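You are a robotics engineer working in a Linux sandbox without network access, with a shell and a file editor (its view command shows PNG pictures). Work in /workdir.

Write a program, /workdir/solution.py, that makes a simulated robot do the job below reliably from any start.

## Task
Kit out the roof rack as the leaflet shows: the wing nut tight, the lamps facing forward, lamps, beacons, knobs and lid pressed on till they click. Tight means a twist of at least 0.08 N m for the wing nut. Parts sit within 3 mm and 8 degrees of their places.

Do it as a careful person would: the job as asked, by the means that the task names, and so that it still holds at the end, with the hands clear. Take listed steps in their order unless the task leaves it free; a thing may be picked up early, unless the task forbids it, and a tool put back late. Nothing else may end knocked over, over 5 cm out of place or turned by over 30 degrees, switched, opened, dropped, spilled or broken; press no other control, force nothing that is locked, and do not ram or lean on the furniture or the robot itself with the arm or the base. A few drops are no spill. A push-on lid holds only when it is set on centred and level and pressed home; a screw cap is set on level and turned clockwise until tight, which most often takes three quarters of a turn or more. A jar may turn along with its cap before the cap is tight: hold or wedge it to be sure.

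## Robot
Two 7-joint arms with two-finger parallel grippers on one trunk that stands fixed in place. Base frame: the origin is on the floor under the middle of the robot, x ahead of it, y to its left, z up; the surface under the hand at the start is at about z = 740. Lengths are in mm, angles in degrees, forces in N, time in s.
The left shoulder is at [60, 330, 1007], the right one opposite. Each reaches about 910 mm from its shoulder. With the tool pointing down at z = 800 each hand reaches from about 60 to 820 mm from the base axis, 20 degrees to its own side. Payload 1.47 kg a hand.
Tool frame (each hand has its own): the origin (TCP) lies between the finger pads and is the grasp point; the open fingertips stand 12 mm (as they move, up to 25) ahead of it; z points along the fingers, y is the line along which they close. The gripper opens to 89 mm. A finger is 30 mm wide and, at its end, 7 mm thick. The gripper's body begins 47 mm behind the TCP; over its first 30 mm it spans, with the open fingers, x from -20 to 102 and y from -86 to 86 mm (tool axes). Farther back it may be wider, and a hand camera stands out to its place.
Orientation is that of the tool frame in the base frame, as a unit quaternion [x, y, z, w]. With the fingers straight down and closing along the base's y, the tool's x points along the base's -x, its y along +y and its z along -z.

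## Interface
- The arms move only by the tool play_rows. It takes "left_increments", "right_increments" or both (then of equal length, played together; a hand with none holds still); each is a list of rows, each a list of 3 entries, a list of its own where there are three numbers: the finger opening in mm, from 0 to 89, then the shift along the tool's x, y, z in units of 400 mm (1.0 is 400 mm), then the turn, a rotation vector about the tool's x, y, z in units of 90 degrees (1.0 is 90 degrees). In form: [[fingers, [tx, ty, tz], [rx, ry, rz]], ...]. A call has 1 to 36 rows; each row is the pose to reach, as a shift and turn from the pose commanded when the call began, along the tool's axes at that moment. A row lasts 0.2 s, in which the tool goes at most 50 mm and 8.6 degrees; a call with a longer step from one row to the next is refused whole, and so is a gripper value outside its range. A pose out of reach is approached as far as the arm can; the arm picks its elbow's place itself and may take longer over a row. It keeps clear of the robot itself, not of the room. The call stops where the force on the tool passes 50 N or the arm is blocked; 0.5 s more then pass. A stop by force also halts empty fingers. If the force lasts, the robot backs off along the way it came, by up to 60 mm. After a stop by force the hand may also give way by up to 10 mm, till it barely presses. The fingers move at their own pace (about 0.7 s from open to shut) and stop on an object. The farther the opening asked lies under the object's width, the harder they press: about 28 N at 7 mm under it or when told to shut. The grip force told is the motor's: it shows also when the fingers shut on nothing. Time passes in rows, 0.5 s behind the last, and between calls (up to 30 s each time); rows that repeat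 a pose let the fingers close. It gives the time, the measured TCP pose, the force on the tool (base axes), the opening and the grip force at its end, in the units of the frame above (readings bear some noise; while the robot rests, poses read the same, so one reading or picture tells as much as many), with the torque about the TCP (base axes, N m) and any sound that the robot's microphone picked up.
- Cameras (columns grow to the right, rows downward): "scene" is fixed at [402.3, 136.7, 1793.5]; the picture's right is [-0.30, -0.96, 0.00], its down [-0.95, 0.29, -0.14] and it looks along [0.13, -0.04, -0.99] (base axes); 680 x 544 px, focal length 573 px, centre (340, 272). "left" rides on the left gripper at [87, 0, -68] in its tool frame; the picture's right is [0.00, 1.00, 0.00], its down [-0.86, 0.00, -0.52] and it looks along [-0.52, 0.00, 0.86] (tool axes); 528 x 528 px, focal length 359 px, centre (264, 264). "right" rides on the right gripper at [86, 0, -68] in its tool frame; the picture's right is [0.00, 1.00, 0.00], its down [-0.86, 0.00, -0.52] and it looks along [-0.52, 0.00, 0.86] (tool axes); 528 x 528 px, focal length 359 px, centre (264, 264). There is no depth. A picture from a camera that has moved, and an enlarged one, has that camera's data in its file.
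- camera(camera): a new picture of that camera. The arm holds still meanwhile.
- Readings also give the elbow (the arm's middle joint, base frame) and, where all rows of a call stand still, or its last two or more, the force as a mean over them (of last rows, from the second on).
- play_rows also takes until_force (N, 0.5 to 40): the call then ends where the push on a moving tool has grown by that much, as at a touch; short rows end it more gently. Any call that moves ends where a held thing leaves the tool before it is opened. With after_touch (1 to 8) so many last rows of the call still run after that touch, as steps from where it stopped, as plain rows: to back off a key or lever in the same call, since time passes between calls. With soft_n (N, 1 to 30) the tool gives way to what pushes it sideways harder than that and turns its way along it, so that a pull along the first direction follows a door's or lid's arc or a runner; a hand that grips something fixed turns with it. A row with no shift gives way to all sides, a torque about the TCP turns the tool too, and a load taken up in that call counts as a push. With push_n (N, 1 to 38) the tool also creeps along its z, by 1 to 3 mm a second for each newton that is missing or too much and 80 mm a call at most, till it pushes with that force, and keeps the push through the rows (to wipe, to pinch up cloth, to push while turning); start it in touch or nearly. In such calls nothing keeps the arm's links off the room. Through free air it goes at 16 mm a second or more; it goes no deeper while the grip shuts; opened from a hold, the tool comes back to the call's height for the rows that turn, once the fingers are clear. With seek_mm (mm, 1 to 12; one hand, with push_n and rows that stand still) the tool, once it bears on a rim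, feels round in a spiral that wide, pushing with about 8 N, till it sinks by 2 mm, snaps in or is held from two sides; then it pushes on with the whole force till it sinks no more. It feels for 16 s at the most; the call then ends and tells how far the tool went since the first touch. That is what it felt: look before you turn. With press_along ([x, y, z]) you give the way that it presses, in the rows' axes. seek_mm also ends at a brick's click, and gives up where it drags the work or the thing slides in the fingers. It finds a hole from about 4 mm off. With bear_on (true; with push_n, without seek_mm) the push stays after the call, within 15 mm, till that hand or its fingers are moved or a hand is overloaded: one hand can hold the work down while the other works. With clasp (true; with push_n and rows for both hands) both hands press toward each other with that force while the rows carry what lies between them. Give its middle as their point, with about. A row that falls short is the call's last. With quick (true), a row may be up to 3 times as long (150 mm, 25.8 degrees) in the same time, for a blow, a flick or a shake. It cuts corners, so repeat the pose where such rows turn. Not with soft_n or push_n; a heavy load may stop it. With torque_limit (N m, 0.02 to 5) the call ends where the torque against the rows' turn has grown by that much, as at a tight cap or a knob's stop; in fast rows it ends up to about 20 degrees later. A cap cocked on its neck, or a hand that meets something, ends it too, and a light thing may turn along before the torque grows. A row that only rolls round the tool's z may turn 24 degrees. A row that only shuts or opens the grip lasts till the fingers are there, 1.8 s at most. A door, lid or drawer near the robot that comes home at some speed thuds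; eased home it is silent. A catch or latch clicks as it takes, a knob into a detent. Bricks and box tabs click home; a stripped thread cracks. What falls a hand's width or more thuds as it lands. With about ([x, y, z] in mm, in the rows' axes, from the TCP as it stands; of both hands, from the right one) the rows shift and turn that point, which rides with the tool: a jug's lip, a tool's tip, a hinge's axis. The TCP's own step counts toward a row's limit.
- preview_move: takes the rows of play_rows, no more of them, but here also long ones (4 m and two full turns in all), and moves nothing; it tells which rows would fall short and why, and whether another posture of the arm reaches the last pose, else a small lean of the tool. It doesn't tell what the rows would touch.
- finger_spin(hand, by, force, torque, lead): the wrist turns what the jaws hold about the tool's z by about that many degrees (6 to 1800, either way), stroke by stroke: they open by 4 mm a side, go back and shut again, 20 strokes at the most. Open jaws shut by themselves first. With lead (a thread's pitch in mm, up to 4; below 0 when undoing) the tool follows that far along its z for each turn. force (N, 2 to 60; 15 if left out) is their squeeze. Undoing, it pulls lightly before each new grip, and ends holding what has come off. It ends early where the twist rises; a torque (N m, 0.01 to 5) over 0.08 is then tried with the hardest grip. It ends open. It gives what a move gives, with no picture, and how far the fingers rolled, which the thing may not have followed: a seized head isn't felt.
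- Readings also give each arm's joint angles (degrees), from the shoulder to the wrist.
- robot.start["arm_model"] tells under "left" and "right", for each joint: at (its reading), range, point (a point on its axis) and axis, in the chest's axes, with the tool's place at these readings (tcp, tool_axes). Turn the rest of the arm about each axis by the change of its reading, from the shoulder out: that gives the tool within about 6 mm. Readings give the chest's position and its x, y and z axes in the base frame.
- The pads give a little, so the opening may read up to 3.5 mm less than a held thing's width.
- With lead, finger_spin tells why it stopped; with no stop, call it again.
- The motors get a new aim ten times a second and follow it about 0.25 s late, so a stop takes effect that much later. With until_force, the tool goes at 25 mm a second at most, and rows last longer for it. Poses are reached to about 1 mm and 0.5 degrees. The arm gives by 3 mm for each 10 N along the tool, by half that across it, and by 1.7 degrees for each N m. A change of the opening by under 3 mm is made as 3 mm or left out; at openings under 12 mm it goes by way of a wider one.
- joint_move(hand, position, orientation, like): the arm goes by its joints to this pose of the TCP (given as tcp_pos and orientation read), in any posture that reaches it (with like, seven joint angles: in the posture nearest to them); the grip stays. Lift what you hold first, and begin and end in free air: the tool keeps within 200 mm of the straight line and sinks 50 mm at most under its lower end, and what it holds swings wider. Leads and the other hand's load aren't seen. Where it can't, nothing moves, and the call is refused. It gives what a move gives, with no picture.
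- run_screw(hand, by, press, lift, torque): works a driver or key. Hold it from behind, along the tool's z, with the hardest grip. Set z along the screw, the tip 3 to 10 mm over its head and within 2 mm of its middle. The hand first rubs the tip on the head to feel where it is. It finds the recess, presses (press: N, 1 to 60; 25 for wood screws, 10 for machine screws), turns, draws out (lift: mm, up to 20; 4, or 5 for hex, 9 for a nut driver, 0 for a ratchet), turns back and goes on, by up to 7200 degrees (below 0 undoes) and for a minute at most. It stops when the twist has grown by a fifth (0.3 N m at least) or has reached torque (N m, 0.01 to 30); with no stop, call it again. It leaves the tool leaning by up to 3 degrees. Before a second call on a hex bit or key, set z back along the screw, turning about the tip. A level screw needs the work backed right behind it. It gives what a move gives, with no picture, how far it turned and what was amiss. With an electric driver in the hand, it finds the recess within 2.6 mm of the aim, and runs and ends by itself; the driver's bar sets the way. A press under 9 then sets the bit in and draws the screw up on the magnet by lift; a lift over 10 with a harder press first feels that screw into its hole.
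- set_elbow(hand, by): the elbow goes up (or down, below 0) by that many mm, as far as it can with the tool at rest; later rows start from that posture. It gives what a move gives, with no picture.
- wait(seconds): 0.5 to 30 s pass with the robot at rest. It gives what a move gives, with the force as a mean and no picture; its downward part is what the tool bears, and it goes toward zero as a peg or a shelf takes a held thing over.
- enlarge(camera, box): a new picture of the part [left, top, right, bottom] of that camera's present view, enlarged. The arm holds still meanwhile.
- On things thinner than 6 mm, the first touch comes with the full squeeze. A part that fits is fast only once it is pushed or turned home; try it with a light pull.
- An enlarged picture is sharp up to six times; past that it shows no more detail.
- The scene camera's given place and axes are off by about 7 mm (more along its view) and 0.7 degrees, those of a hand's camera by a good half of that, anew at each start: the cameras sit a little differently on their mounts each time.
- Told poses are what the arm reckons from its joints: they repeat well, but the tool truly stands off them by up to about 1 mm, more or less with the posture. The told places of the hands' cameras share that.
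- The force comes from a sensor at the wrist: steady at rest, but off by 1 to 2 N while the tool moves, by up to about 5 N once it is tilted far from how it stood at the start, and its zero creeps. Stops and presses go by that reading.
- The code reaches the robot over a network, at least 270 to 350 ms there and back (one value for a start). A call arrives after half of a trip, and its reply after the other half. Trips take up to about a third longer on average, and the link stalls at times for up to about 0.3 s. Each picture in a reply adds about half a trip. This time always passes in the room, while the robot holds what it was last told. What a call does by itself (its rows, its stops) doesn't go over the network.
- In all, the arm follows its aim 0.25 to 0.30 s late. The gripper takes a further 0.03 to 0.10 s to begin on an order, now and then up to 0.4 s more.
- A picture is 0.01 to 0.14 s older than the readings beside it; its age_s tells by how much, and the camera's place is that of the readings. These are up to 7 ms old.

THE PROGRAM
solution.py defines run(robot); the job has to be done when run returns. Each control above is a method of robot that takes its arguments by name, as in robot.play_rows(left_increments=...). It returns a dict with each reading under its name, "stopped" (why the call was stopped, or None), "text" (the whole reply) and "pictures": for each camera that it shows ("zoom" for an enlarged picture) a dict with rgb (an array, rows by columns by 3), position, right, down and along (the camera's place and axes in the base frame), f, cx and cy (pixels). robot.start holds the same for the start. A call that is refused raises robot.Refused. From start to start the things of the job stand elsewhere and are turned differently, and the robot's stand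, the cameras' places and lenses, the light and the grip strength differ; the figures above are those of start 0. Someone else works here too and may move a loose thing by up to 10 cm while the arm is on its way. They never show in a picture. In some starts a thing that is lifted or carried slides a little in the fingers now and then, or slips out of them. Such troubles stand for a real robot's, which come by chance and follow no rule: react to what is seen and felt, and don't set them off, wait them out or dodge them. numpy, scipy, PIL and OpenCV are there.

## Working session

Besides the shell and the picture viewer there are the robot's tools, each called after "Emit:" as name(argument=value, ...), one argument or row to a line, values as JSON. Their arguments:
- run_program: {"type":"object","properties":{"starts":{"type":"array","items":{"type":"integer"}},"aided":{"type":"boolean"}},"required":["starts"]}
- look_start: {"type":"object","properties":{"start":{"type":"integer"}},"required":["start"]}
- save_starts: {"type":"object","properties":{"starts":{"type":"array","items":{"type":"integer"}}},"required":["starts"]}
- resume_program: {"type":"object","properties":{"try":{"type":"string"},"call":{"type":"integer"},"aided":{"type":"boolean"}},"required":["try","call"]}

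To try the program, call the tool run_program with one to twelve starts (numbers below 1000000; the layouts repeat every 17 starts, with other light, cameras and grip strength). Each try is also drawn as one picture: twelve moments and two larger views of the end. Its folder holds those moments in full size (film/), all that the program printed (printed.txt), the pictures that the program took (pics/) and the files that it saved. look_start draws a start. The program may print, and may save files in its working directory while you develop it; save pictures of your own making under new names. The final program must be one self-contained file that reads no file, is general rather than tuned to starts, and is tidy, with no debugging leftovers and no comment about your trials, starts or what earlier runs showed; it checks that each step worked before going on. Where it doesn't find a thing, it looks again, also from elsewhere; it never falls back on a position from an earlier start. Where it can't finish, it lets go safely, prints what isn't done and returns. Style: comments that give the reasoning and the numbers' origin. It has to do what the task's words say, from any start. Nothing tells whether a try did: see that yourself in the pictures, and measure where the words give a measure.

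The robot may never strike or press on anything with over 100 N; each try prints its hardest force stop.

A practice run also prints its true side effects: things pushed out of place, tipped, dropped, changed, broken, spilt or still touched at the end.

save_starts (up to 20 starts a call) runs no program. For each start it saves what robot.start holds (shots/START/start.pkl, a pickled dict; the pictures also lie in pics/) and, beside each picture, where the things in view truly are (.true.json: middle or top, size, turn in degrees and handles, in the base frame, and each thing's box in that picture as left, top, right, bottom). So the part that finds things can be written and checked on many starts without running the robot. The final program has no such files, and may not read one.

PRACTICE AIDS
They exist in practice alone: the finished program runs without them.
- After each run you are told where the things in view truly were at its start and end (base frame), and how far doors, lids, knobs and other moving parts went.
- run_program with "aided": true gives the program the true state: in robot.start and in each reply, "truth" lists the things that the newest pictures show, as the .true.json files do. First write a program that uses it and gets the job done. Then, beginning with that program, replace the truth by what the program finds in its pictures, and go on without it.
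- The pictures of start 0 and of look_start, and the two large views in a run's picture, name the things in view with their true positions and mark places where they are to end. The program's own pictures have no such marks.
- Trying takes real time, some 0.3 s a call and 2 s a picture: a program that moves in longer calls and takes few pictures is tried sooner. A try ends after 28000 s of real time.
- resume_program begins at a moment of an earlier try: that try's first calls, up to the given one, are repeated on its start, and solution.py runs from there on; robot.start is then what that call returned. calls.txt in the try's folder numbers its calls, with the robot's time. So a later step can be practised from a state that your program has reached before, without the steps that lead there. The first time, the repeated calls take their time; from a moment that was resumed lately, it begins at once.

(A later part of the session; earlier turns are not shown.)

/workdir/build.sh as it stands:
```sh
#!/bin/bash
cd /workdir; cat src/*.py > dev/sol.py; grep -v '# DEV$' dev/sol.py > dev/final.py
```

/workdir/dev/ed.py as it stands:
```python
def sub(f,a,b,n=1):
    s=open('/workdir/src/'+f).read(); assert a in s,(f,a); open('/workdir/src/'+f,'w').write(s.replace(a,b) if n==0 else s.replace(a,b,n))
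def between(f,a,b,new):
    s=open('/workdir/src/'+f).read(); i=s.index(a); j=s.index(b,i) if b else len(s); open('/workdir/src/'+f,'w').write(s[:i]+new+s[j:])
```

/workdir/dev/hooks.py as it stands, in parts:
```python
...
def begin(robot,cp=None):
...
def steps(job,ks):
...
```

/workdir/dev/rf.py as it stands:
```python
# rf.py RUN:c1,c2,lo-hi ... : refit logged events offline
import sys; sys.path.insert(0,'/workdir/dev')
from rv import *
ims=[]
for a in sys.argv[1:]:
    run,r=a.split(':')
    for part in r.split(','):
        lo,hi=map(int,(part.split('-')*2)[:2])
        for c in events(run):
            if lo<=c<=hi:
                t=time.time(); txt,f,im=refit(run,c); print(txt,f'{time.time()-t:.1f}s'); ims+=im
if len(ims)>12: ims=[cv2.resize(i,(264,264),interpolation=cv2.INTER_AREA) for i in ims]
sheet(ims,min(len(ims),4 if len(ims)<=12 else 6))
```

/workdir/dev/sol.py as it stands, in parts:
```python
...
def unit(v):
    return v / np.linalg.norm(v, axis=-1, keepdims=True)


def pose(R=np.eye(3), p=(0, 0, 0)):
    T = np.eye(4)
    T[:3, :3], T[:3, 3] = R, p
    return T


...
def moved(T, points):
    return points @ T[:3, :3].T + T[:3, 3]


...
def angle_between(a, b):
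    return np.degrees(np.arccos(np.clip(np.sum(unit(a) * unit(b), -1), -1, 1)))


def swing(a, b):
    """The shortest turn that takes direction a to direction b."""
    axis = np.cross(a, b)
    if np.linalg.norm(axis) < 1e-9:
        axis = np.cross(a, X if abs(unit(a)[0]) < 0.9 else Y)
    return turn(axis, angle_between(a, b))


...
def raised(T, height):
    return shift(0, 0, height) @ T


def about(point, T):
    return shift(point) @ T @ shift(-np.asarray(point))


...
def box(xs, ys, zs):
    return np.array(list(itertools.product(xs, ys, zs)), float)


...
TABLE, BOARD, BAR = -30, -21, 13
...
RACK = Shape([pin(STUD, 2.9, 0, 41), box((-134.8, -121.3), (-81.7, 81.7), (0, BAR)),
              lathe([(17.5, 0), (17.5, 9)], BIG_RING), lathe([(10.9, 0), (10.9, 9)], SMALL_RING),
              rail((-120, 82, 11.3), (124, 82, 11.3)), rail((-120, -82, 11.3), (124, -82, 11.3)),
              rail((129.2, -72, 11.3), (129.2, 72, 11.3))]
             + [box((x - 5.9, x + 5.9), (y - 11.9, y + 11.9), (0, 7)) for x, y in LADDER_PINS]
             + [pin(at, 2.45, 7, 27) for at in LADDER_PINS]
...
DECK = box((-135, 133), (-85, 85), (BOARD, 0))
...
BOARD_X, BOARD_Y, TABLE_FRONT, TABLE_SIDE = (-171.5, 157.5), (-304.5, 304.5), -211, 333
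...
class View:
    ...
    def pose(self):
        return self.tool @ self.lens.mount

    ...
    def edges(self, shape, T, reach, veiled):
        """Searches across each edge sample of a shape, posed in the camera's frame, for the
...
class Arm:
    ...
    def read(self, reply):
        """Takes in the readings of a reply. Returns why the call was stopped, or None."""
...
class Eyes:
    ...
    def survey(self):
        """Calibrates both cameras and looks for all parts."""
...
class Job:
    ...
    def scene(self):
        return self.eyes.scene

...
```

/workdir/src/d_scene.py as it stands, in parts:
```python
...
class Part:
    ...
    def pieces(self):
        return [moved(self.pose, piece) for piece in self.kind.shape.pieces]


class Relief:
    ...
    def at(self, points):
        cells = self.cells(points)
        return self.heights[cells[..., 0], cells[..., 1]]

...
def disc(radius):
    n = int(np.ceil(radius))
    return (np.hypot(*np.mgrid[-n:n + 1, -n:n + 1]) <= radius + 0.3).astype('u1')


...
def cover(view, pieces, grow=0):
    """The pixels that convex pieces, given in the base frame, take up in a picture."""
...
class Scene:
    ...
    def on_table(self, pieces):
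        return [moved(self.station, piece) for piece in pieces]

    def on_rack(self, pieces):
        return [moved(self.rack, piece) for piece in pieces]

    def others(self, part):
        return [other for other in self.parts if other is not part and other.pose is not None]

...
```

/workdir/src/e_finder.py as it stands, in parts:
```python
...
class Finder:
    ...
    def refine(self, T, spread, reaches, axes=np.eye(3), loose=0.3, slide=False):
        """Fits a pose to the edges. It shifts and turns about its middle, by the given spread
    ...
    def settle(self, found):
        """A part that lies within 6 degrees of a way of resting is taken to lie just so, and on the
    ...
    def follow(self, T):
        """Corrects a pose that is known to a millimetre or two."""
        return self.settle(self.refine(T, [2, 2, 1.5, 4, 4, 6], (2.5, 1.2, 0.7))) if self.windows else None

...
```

View /workdir/view/a.png

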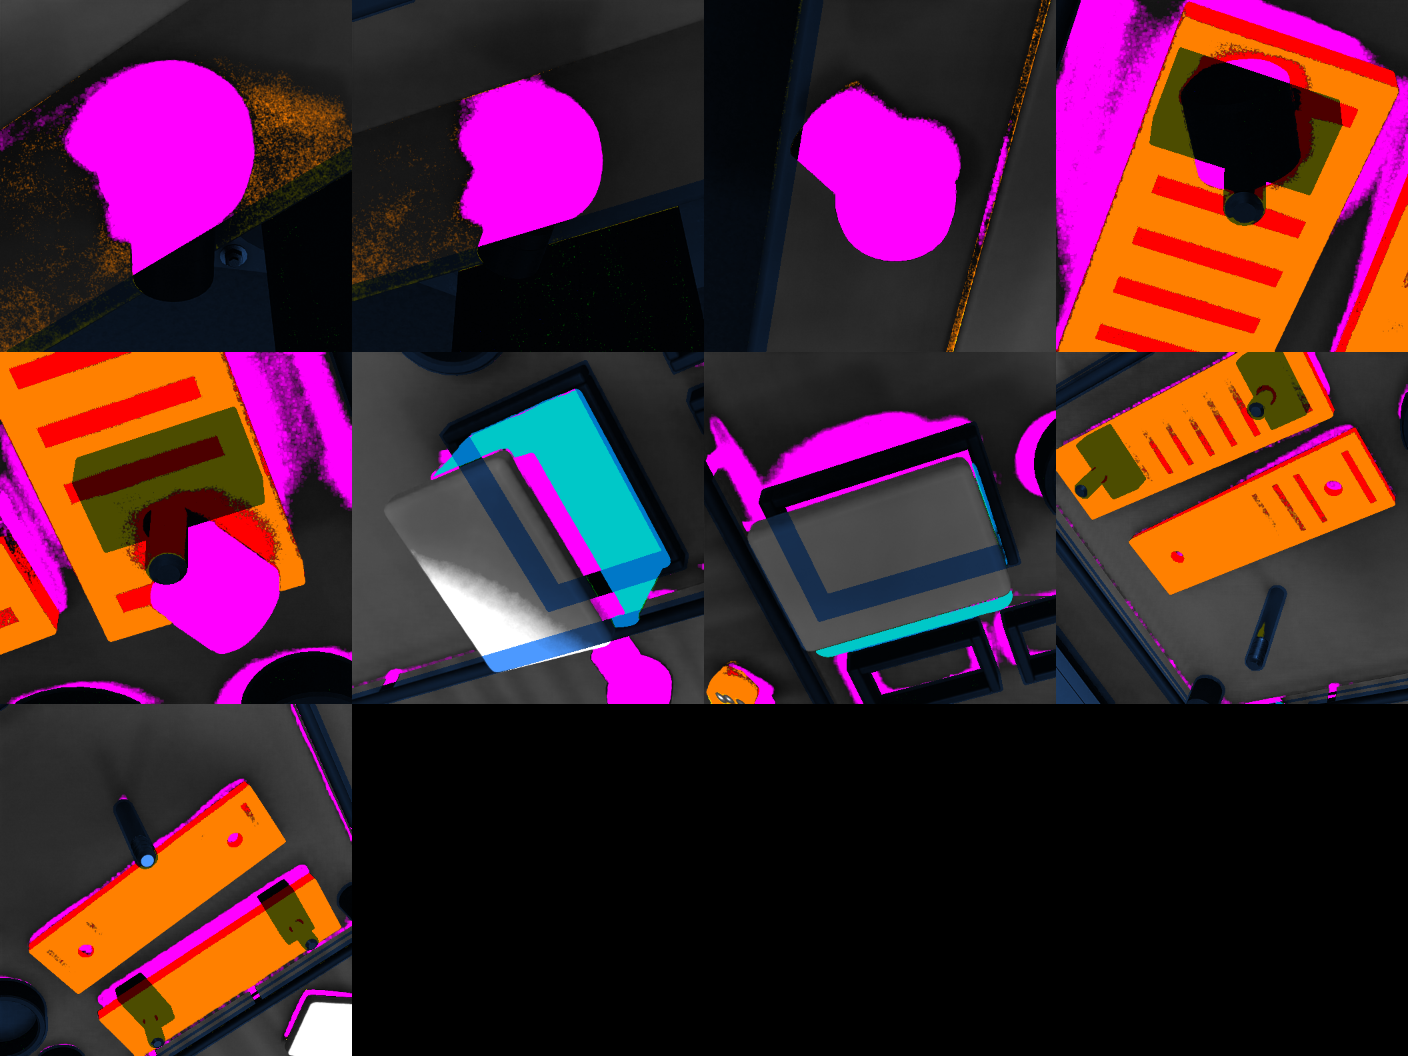

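```bash
cd /workdir; export OMP_NUM_THREADS=1 OPENBLAS_NUM_THREADS=1; cat > /tmp/e.py <<'EOF'
import sys; sys.path.insert(0,'/workdir/dev')
from ed import *
between('d_scene.py',"            # The floor and the rack's sides and fittings are dark.","            blind = cover(",'''            # The floor is dark, and so are the rack's sides and those fittings that no part covers.
            mounted = cover(view, [piece for part in self.others(None) if part.place is not None for piece in part.pieces()])
            dark = cover(view, self.on_table([box((-900, TABLE_FRONT + 2), (-900, 900), [TABLE])]) + self.on_rack(RACK.pieces), 3)
            dark = (dark | cover(view, self.on_rack([DECK]), 4) & ~deck) & ~mounted
            # Blur eats a pixel of each black patch.
            scores['black'] = np.where(dark, np.nan, cv2.dilate(black.astype('f4'), disc(1.2)))
            bare = light[deck & ~dark & ~mounted]
            white = np.where(deck, min(np.median(bare) + 0.25, 0.4) if len(bare) else 0.4, 0.4)
            scores['white'] = np.minimum(scores['white'], np.where(dark | pale, (light - white).clip(0) * 8, 1))
''')
between('e_finder.py',"    def settle(self","    def follow(",'''    def settle(self, found):
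        """A part that lies near a way of resting is tried lying just so, and on the ground if that
        is within 2.5 mm. Within 6 degrees of it, that pose wins even with slightly fewer edges."""
        up, shape = found.pose[2, :3], self.kind.shape
        rests = self.kind.rests + [unit(up * [1, 1, 0] + 1e-6 * X)] * self.kind.rolls
        rest = min(rests, key=lambda r: angle_between(r, up))
        if angle_between(rest, up) < 18:
            level = about(moved(found.pose, shape.middle), swing(found.pose[:3, :3] @ rest, Z)) @ found.pose
            corners = moved(level, shape.corners)
            sunk = np.max(self.scene.ground.at(corners) - corners[:, 2])
            grounded = abs(sunk) < 2.5
            level = self.refine(raised(level, sunk * grounded), [1.5, 1.5, 0.3 if grounded else 1, 0.01, 0.01, 3], (2, 1, 0.6))
            if level.edges > found.edges - 0.05 * (angle_between(rest, up) < 6):
                return level
        return found

''')
EOF
python /tmp/e.py; ./build.sh;  python dev/rf.py 017_start1:92,98,109 017_start0:95,145 017_start2:97
```

```text
017_start1 92 hover lamp tilt 90.2 yaw 143 c0.92 e0.60 cr1.01 ('s bottle', [-36.8, 96.5, -25.2], 0, 123.0) was none 0.2s
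017_start1 98 look lamp tilt 90.0 yaw 143 c0.88 e0.69 cr1.13 ('s bottle', [-35.8, 95.3, -23.9], 0, 123.0) was none 1.4s
017_start1 109 hover lamp tilt 89.9 yaw 143 c0.94 e0.62 cr1.07 ('s bottle', [-36.1, 95.7, -23.4], 0, 123.0) was none 0.2s
017_start0 95 look sand ladder tilt 0.0 yaw 4 c0.95 e0.90 cr1.58 ('d ladder', [1.7, -0.4, 0.6], 180, 94.0) moved [-0.19  0.59  0.42] 0.3s
017_start0 145 look knob tilt 90.0 yaw 30 c0.89 e0.61 cr1.00 ('der knob', [1.7, 0.7, 0.4], 90, -60.0) was none 0.8s
017_start2 97 look lid tilt 3.2 yaw 90 c0.50 e0.62 cr0.63 ('oler lid', [-0.3, -1.1, -0.1], 3, 91.0) was none 0.8s
```

View /workdir/view/a.png

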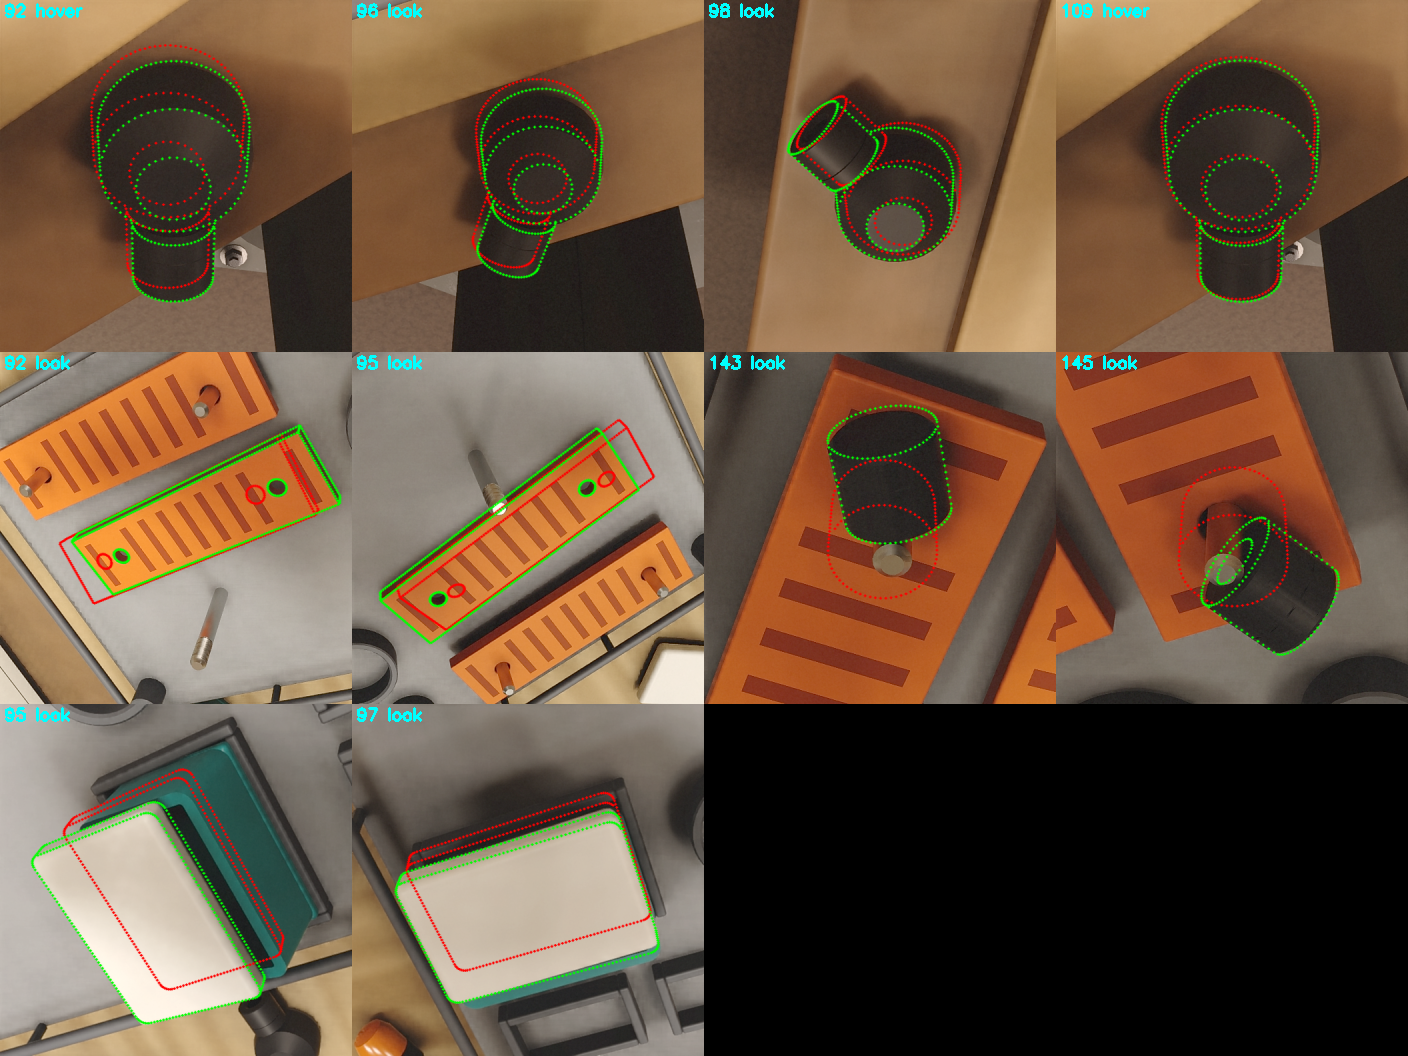

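```bash
cd /workdir; cat > solution.py <<'EOF'
exec(open('/workdir/dev/sol.py').read()); exec(open('/workdir/dev/hooks.py').read())
def run(robot):
    s=int(os.getcwd().split('start')[-1])
    job=begin(robot); job.eyes.survey()
    steps(job,{0:[2,3,4,5],1:[15,16,6],2:[8,9,12,10],3:[0,1,7]}[s])
EOF
```

```text
(no output)
```

Emit:
run_program(
  starts=[0,1,2,3],
  aided=true,
)

```text
start 0: the program ran to its end; ended at 498 s after 219 calls; force stops 0; side effects: none; picture: runs/019_start0/film.png
truly, at the start (base frame, mm): model jerry can middle [422.0, -47.0, 763.0], turned 66.0 degrees; model jerry can middle [532.0, -260.0, 763.0], turned -6.0 degrees; model jerry can middle [589.0, -71.0, 772.0], turned 72.0 degrees; model cooler middle [736.0, 189.0, 762.0], turned -156.0 degrees; model gas bottle middle [688.0, -161.0, 772.0], turned 32.0 degrees; model fire extinguisher middle [786.0, 24.0, 763.0], turned -174.0 degrees; spare wheel middle [780.0, 351.0, 762.0], turned -158.0 degrees; sand ladder middle [547.0, 345.0, 762.0], turned -90.0 degrees; sand ladder middle [547.0, 283.0, 762.0], turned -90.0 degrees; cooler lid middle [698.0, -84.0, 755.0], turned -47.0 degrees; wing nut middle [463.0, 354.0, 755.0], turned 106.0 degrees; ladder knob middle [415.0, 66.0, 746.0], turned 115.0 degrees; ladder knob middle [499.0, 231.0, 755.0], turned 27.0 degrees; beacon middle [468.0, -67.0, 757.0], turned -149.0 degrees; beacon middle [453.0, 267.0, 757.0], turned -132.0 degrees; spot lamp middle [432.0, -100.0, 748.0], turned -164.0 degrees
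truly, at the end (base frame, mm): model jerry can middle [422.0, -47.0, 763.0], turned 66.0 degrees; model jerry can middle [532.0, -260.0, 763.0], turned -6.0 degrees; model jerry can middle [589.0, -71.0, 772.0], turned 72.0 degrees; model cooler middle [736.0, 189.0, 762.0], turned -156.0 degrees; model gas bottle middle [688.0, -161.0, 772.0], turned 32.0 degrees; model fire extinguisher middle [786.0, 24.0, 763.0], turned -174.0 degrees; spare wheel middle [780.0, 351.0, 762.0], turned -158.0 degrees; sand ladder middle [668.0, 17.0, 786.0], turned -90.0 degrees; sand ladder middle [669.0, 17.0, 780.0], turned -90.0 degrees; cooler lid middle [698.0, -84.0, 755.0], turned -47.0 degrees; ladder knob middle [704.0, 18.0, 796.0], turned 106.0 degrees; ladder knob middle [632.0, 17.0, 796.0], turned -28.0 degrees; beacon middle [468.0, -67.0, 757.0], turned -149.0 degrees; spot lamp middle [432.0, -100.0, 748.0], turned -164.0 degrees; spot lamp middle [712.0, -205.0, 757.0], turned -8.0 degrees; spot lamp middle [503.0, -131.0, 757.0], turned 39.0 degrees
the knob is no longer where it was

start 1: the program ran to its end; ended at 815 s after 368 calls; force stops 0; side effects: rr beacon2 is still touched; picture: runs/019_start1/film.png
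truly, at the start (base frame, mm): model jerry can middle [782.0, -313.0, 763.0], turned -55.0 degrees; model jerry can middle [464.0, -203.0, 772.0], turned -13.0 degrees; model jerry can middle [497.0, -359.0, 763.0], turned -107.0 degrees; model cooler middle [666.0, -169.0, 762.0], turned 77.0 degrees; model gas bottle middle [406.0, -193.0, 772.0], turned 123.0 degrees; model fire extinguisher middle [710.0, -266.0, 772.0], turned -164.0 degrees; spare wheel middle [687.0, 303.0, 760.0], turned 112.0 degrees; sand ladder middle [497.0, 245.0, 762.0], turned -90.0 degrees; sand ladder middle [497.0, 183.0, 762.0], turned -90.0 degrees; cooler lid middle [532.0, -284.0, 755.0], turned 116.0 degrees; wing nut middle [379.0, 134.0, 746.0], turned -82.0 degrees; ladder knob middle [717.0, 61.0, 755.0], turned 82.0 degrees; ladder knob middle [452.0, 123.0, 755.0], turned 68.0 degrees; beacon middle [411.0, 182.0, 757.0], turned 112.0 degrees; beacon middle [416.0, 144.0, 757.0], turned -85.0 degrees; spot lamp middle [400.0, -257.0, 757.0], turned -133.0 degrees
truly, at the end (base frame, mm): model jerry can middle [782.0, -313.0, 763.0], turned -55.0 degrees; model jerry can middle [464.0, -203.0, 772.0], turned -13.0 degrees; model cooler middle [666.0, -169.0, 762.0], turned 77.0 degrees; model gas bottle middle [406.0, -193.0, 772.0], turned 123.0 degrees; spare wheel middle [687.0, 303.0, 760.0], turned 112.0 degrees; sand ladder middle [497.0, 245.0, 762.0], turned -90.0 degrees; sand ladder middle [497.0, 183.0, 762.0], turned -90.0 degrees; cooler lid middle [532.0, -284.0, 755.0], turned 116.0 degrees; wing nut middle [379.0, 134.0, 746.0], turned -82.0 degrees; ladder knob middle [717.0, 61.0, 755.0], turned 82.0 degrees; ladder knob middle [452.0, 123.0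, 755.0], turned 68.0 degrees; beacon middle [411.0, 182.0, 757.0], turned 112.0 degrees; beacon middle [686.0, 39.0, 794.0], turned 116.0 degrees; spot lamp middle [440.0, 33.0, 799.0], turned -91.0 degrees; spot lamp middle [439.0, -6.0, 800.0], turned -90.0 degrees; roof rack middle [565.0, -27.0, 780.0], turned -91.0 degrees
the right arm did not get there: it found no way there; nothing moved
the lamp is nowhere to be seen
skipped 16 the lamp is nowhere to be seen
skipped 6 the beacon would not go in its place

start 2: the program ran to its end; ended at 391 s after 170 calls; force stops 0; side effects: none; picture: runs/019_start2/film.png
truly, at the start (base frame, mm): model jerry can middle [744.0, -146.0, 763.0], turned -5.0 degrees; model jerry can middle [463.0, -296.0, 772.0], turned 149.0 degrees; model jerry can middle [535.0, -290.0, 772.0], turned 158.0 degrees; model cooler middle [598.0, -228.0, 762.0], turned 81.0 degrees; model gas bottle middle [718.0, -203.0, 772.0], turned -154.0 degrees; model fire extinguisher middle [474.0, -144.0, 772.0], turned 113.0 degrees; spare wheel middle [718.0, 284.0, 762.0], turned -13.0 degrees; sand ladder middle [497.0, 245.0, 762.0], turned -90.0 degrees; sand ladder middle [497.0, 183.0, 762.0], turned -90.0 degrees; cooler lid middle [380.0, -261.0, 751.0], turned 78.0 degrees; wing nut middle [607.0, 111.0, 755.0], turned -76.0 degrees; ladder knob middle [721.0, 91.0, 755.0], turned -149.0 degrees; ladder knob middle [363.0, 127.0, 746.0], turned 89.0 degrees; beacon middle [473.0, 89.0, 757.0], turned 19.0 degrees; beacon middle [695.0, 157.0, 757.0], turned -162.0 degrees; spot lamp middle [619.0, -159.0, 757.0], turned -152.0 degrees
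truly, at the end (base frame, mm): model jerry can middle [478.0, 21.0, 792.0], turned -90.0 degrees; model jerry can middle [463.0, -296.0, 772.0], turned 149.0 degrees; model jerry can middle [535.0, -290.0, 772.0], turned 158.0 degrees; model cooler middle [532.0, 12.0, 782.0], turned 90.0 degrees; model gas bottle middle [718.0, -203.0, 772.0], turned -154.0 degrees; model fire extinguisher middle [532.0, -88.0, 792.0], turned -87.0 degrees; spare wheel middle [718.0, 284.0, 762.0], turned -13.0 degrees; sand ladder middle [497.0, 245.0, 762.0], turned -90.0 degrees; sand ladder middle [497.0, 183.0, 762.0], turned -90.0 degrees; cooler lid middle [532.0, 12.0, 797.0], turned 91.0 degrees; ladder knob middle [721.0, 91.0, 755.0], turned -149.0 degrees; ladder knob middle [363.0, 127.0, 746.0], turned 89.0 degrees; beacon middle [473.0, 89.0, 757.0], turned 19.0 degrees; spot lamp middle [619.0, -159.0, 757.0], turned -152.0 degrees; spot lamp middle [481.0, -342.0, 752.0], turned -19.0 degrees; spot lamp middle [384.0, -88.0, 752.0], turned -163.0 degrees

start 3: the program ran to its end; ended at 365 s after 148 calls; force stops 0; side effects: none; picture: runs/019_start3/film.png
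truly, at the start (base frame, mm): model jerry can middle [612.0, 109.0, 772.0], turned 158.0 degrees; model jerry can middle [397.0, -189.0, 772.0], turned -170.0 degrees; model jerry can middle [468.0, -355.0, 767.0], turned -107.0 degrees; model cooler middle [580.0, -202.0, 762.0], turned -24.0 degrees; model gas bottle middle [709.0, -208.0, 772.0], turned -95.0 degrees; model fire extinguisher middle [478.0, -264.0, 772.0], turned -164.0 degrees; spare wheel middle [654.0, 288.0, 762.0], turned -159.0 degrees; sand ladder middle [497.0, 245.0, 762.0], turned -90.0 degrees; sand ladder middle [497.0, 183.0, 762.0], turned -90.0 degrees; cooler lid middle [387.0, -298.0, 753.0], turned 70.0 degrees; wing nut middle [729.0, -37.0, 751.0], turned 153.0 degrees; ladder knob middle [747.0, 21.0, 746.0], turned 93.0 degrees; ladder knob middle [522.0, 148.0, 755.0], turned -90.0 degrees; beacon middle [583.0, 167.0, 757.0], turned 87.0 degrees; beacon middle [447.0, 291.0, 748.0], turned -10.0 degrees; spot lamp middle [371.0, 46.0, 748.0], turned 163.0 degrees
truly, at the end (base frame, mm): model jerry can middle [612.0, 109.0, 772.0], turned 158.0 degrees; model jerry can middle [397.0, -189.0, 772.0], turned -170.0 degrees; model jerry can middle [468.0, -355.0, 767.0], turned -107.0 degrees; model cooler middle [580.0, -202.0, 762.0], turned -24.0 degrees; model gas bottle middle [709.0, -208.0, 772.0], turned -95.0 degrees; model fire extinguisher middle [478.0, -264.0, 772.0], turned -164.0 degrees; spare wheel middle [622.0, -3.0, 784.0], turned 172.0 degrees; sand ladder middle [497.0, 245.0, 762.0], turned -90.0 degrees; sand ladder middle [497.0, 183.0, 762.0], turned -90.0 degrees; cooler lid middle [387.0, -298.0, 753.0], turned 70.0 degrees; wing nut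 middle [729.0, -37.0, 751.0], turned 153.0 degrees; ladder knob middle [747.0, 21.0, 746.0], turned 93.0 degrees; ladder knob middle [522.0, 148.0, 755.0], turned -90.0 degrees; beacon middle [583.0, 167.0, 757.0], turned 87.0 degrees; beacon middle [683.0, -98.0, 794.0], turned 96.0 degrees; spot lamp middle [371.0, 46.0, 748.0], turned 163.0 degrees
no hand can take the wing nut as it lies
skipped 1 no hand can take the wing nut as it lies
```

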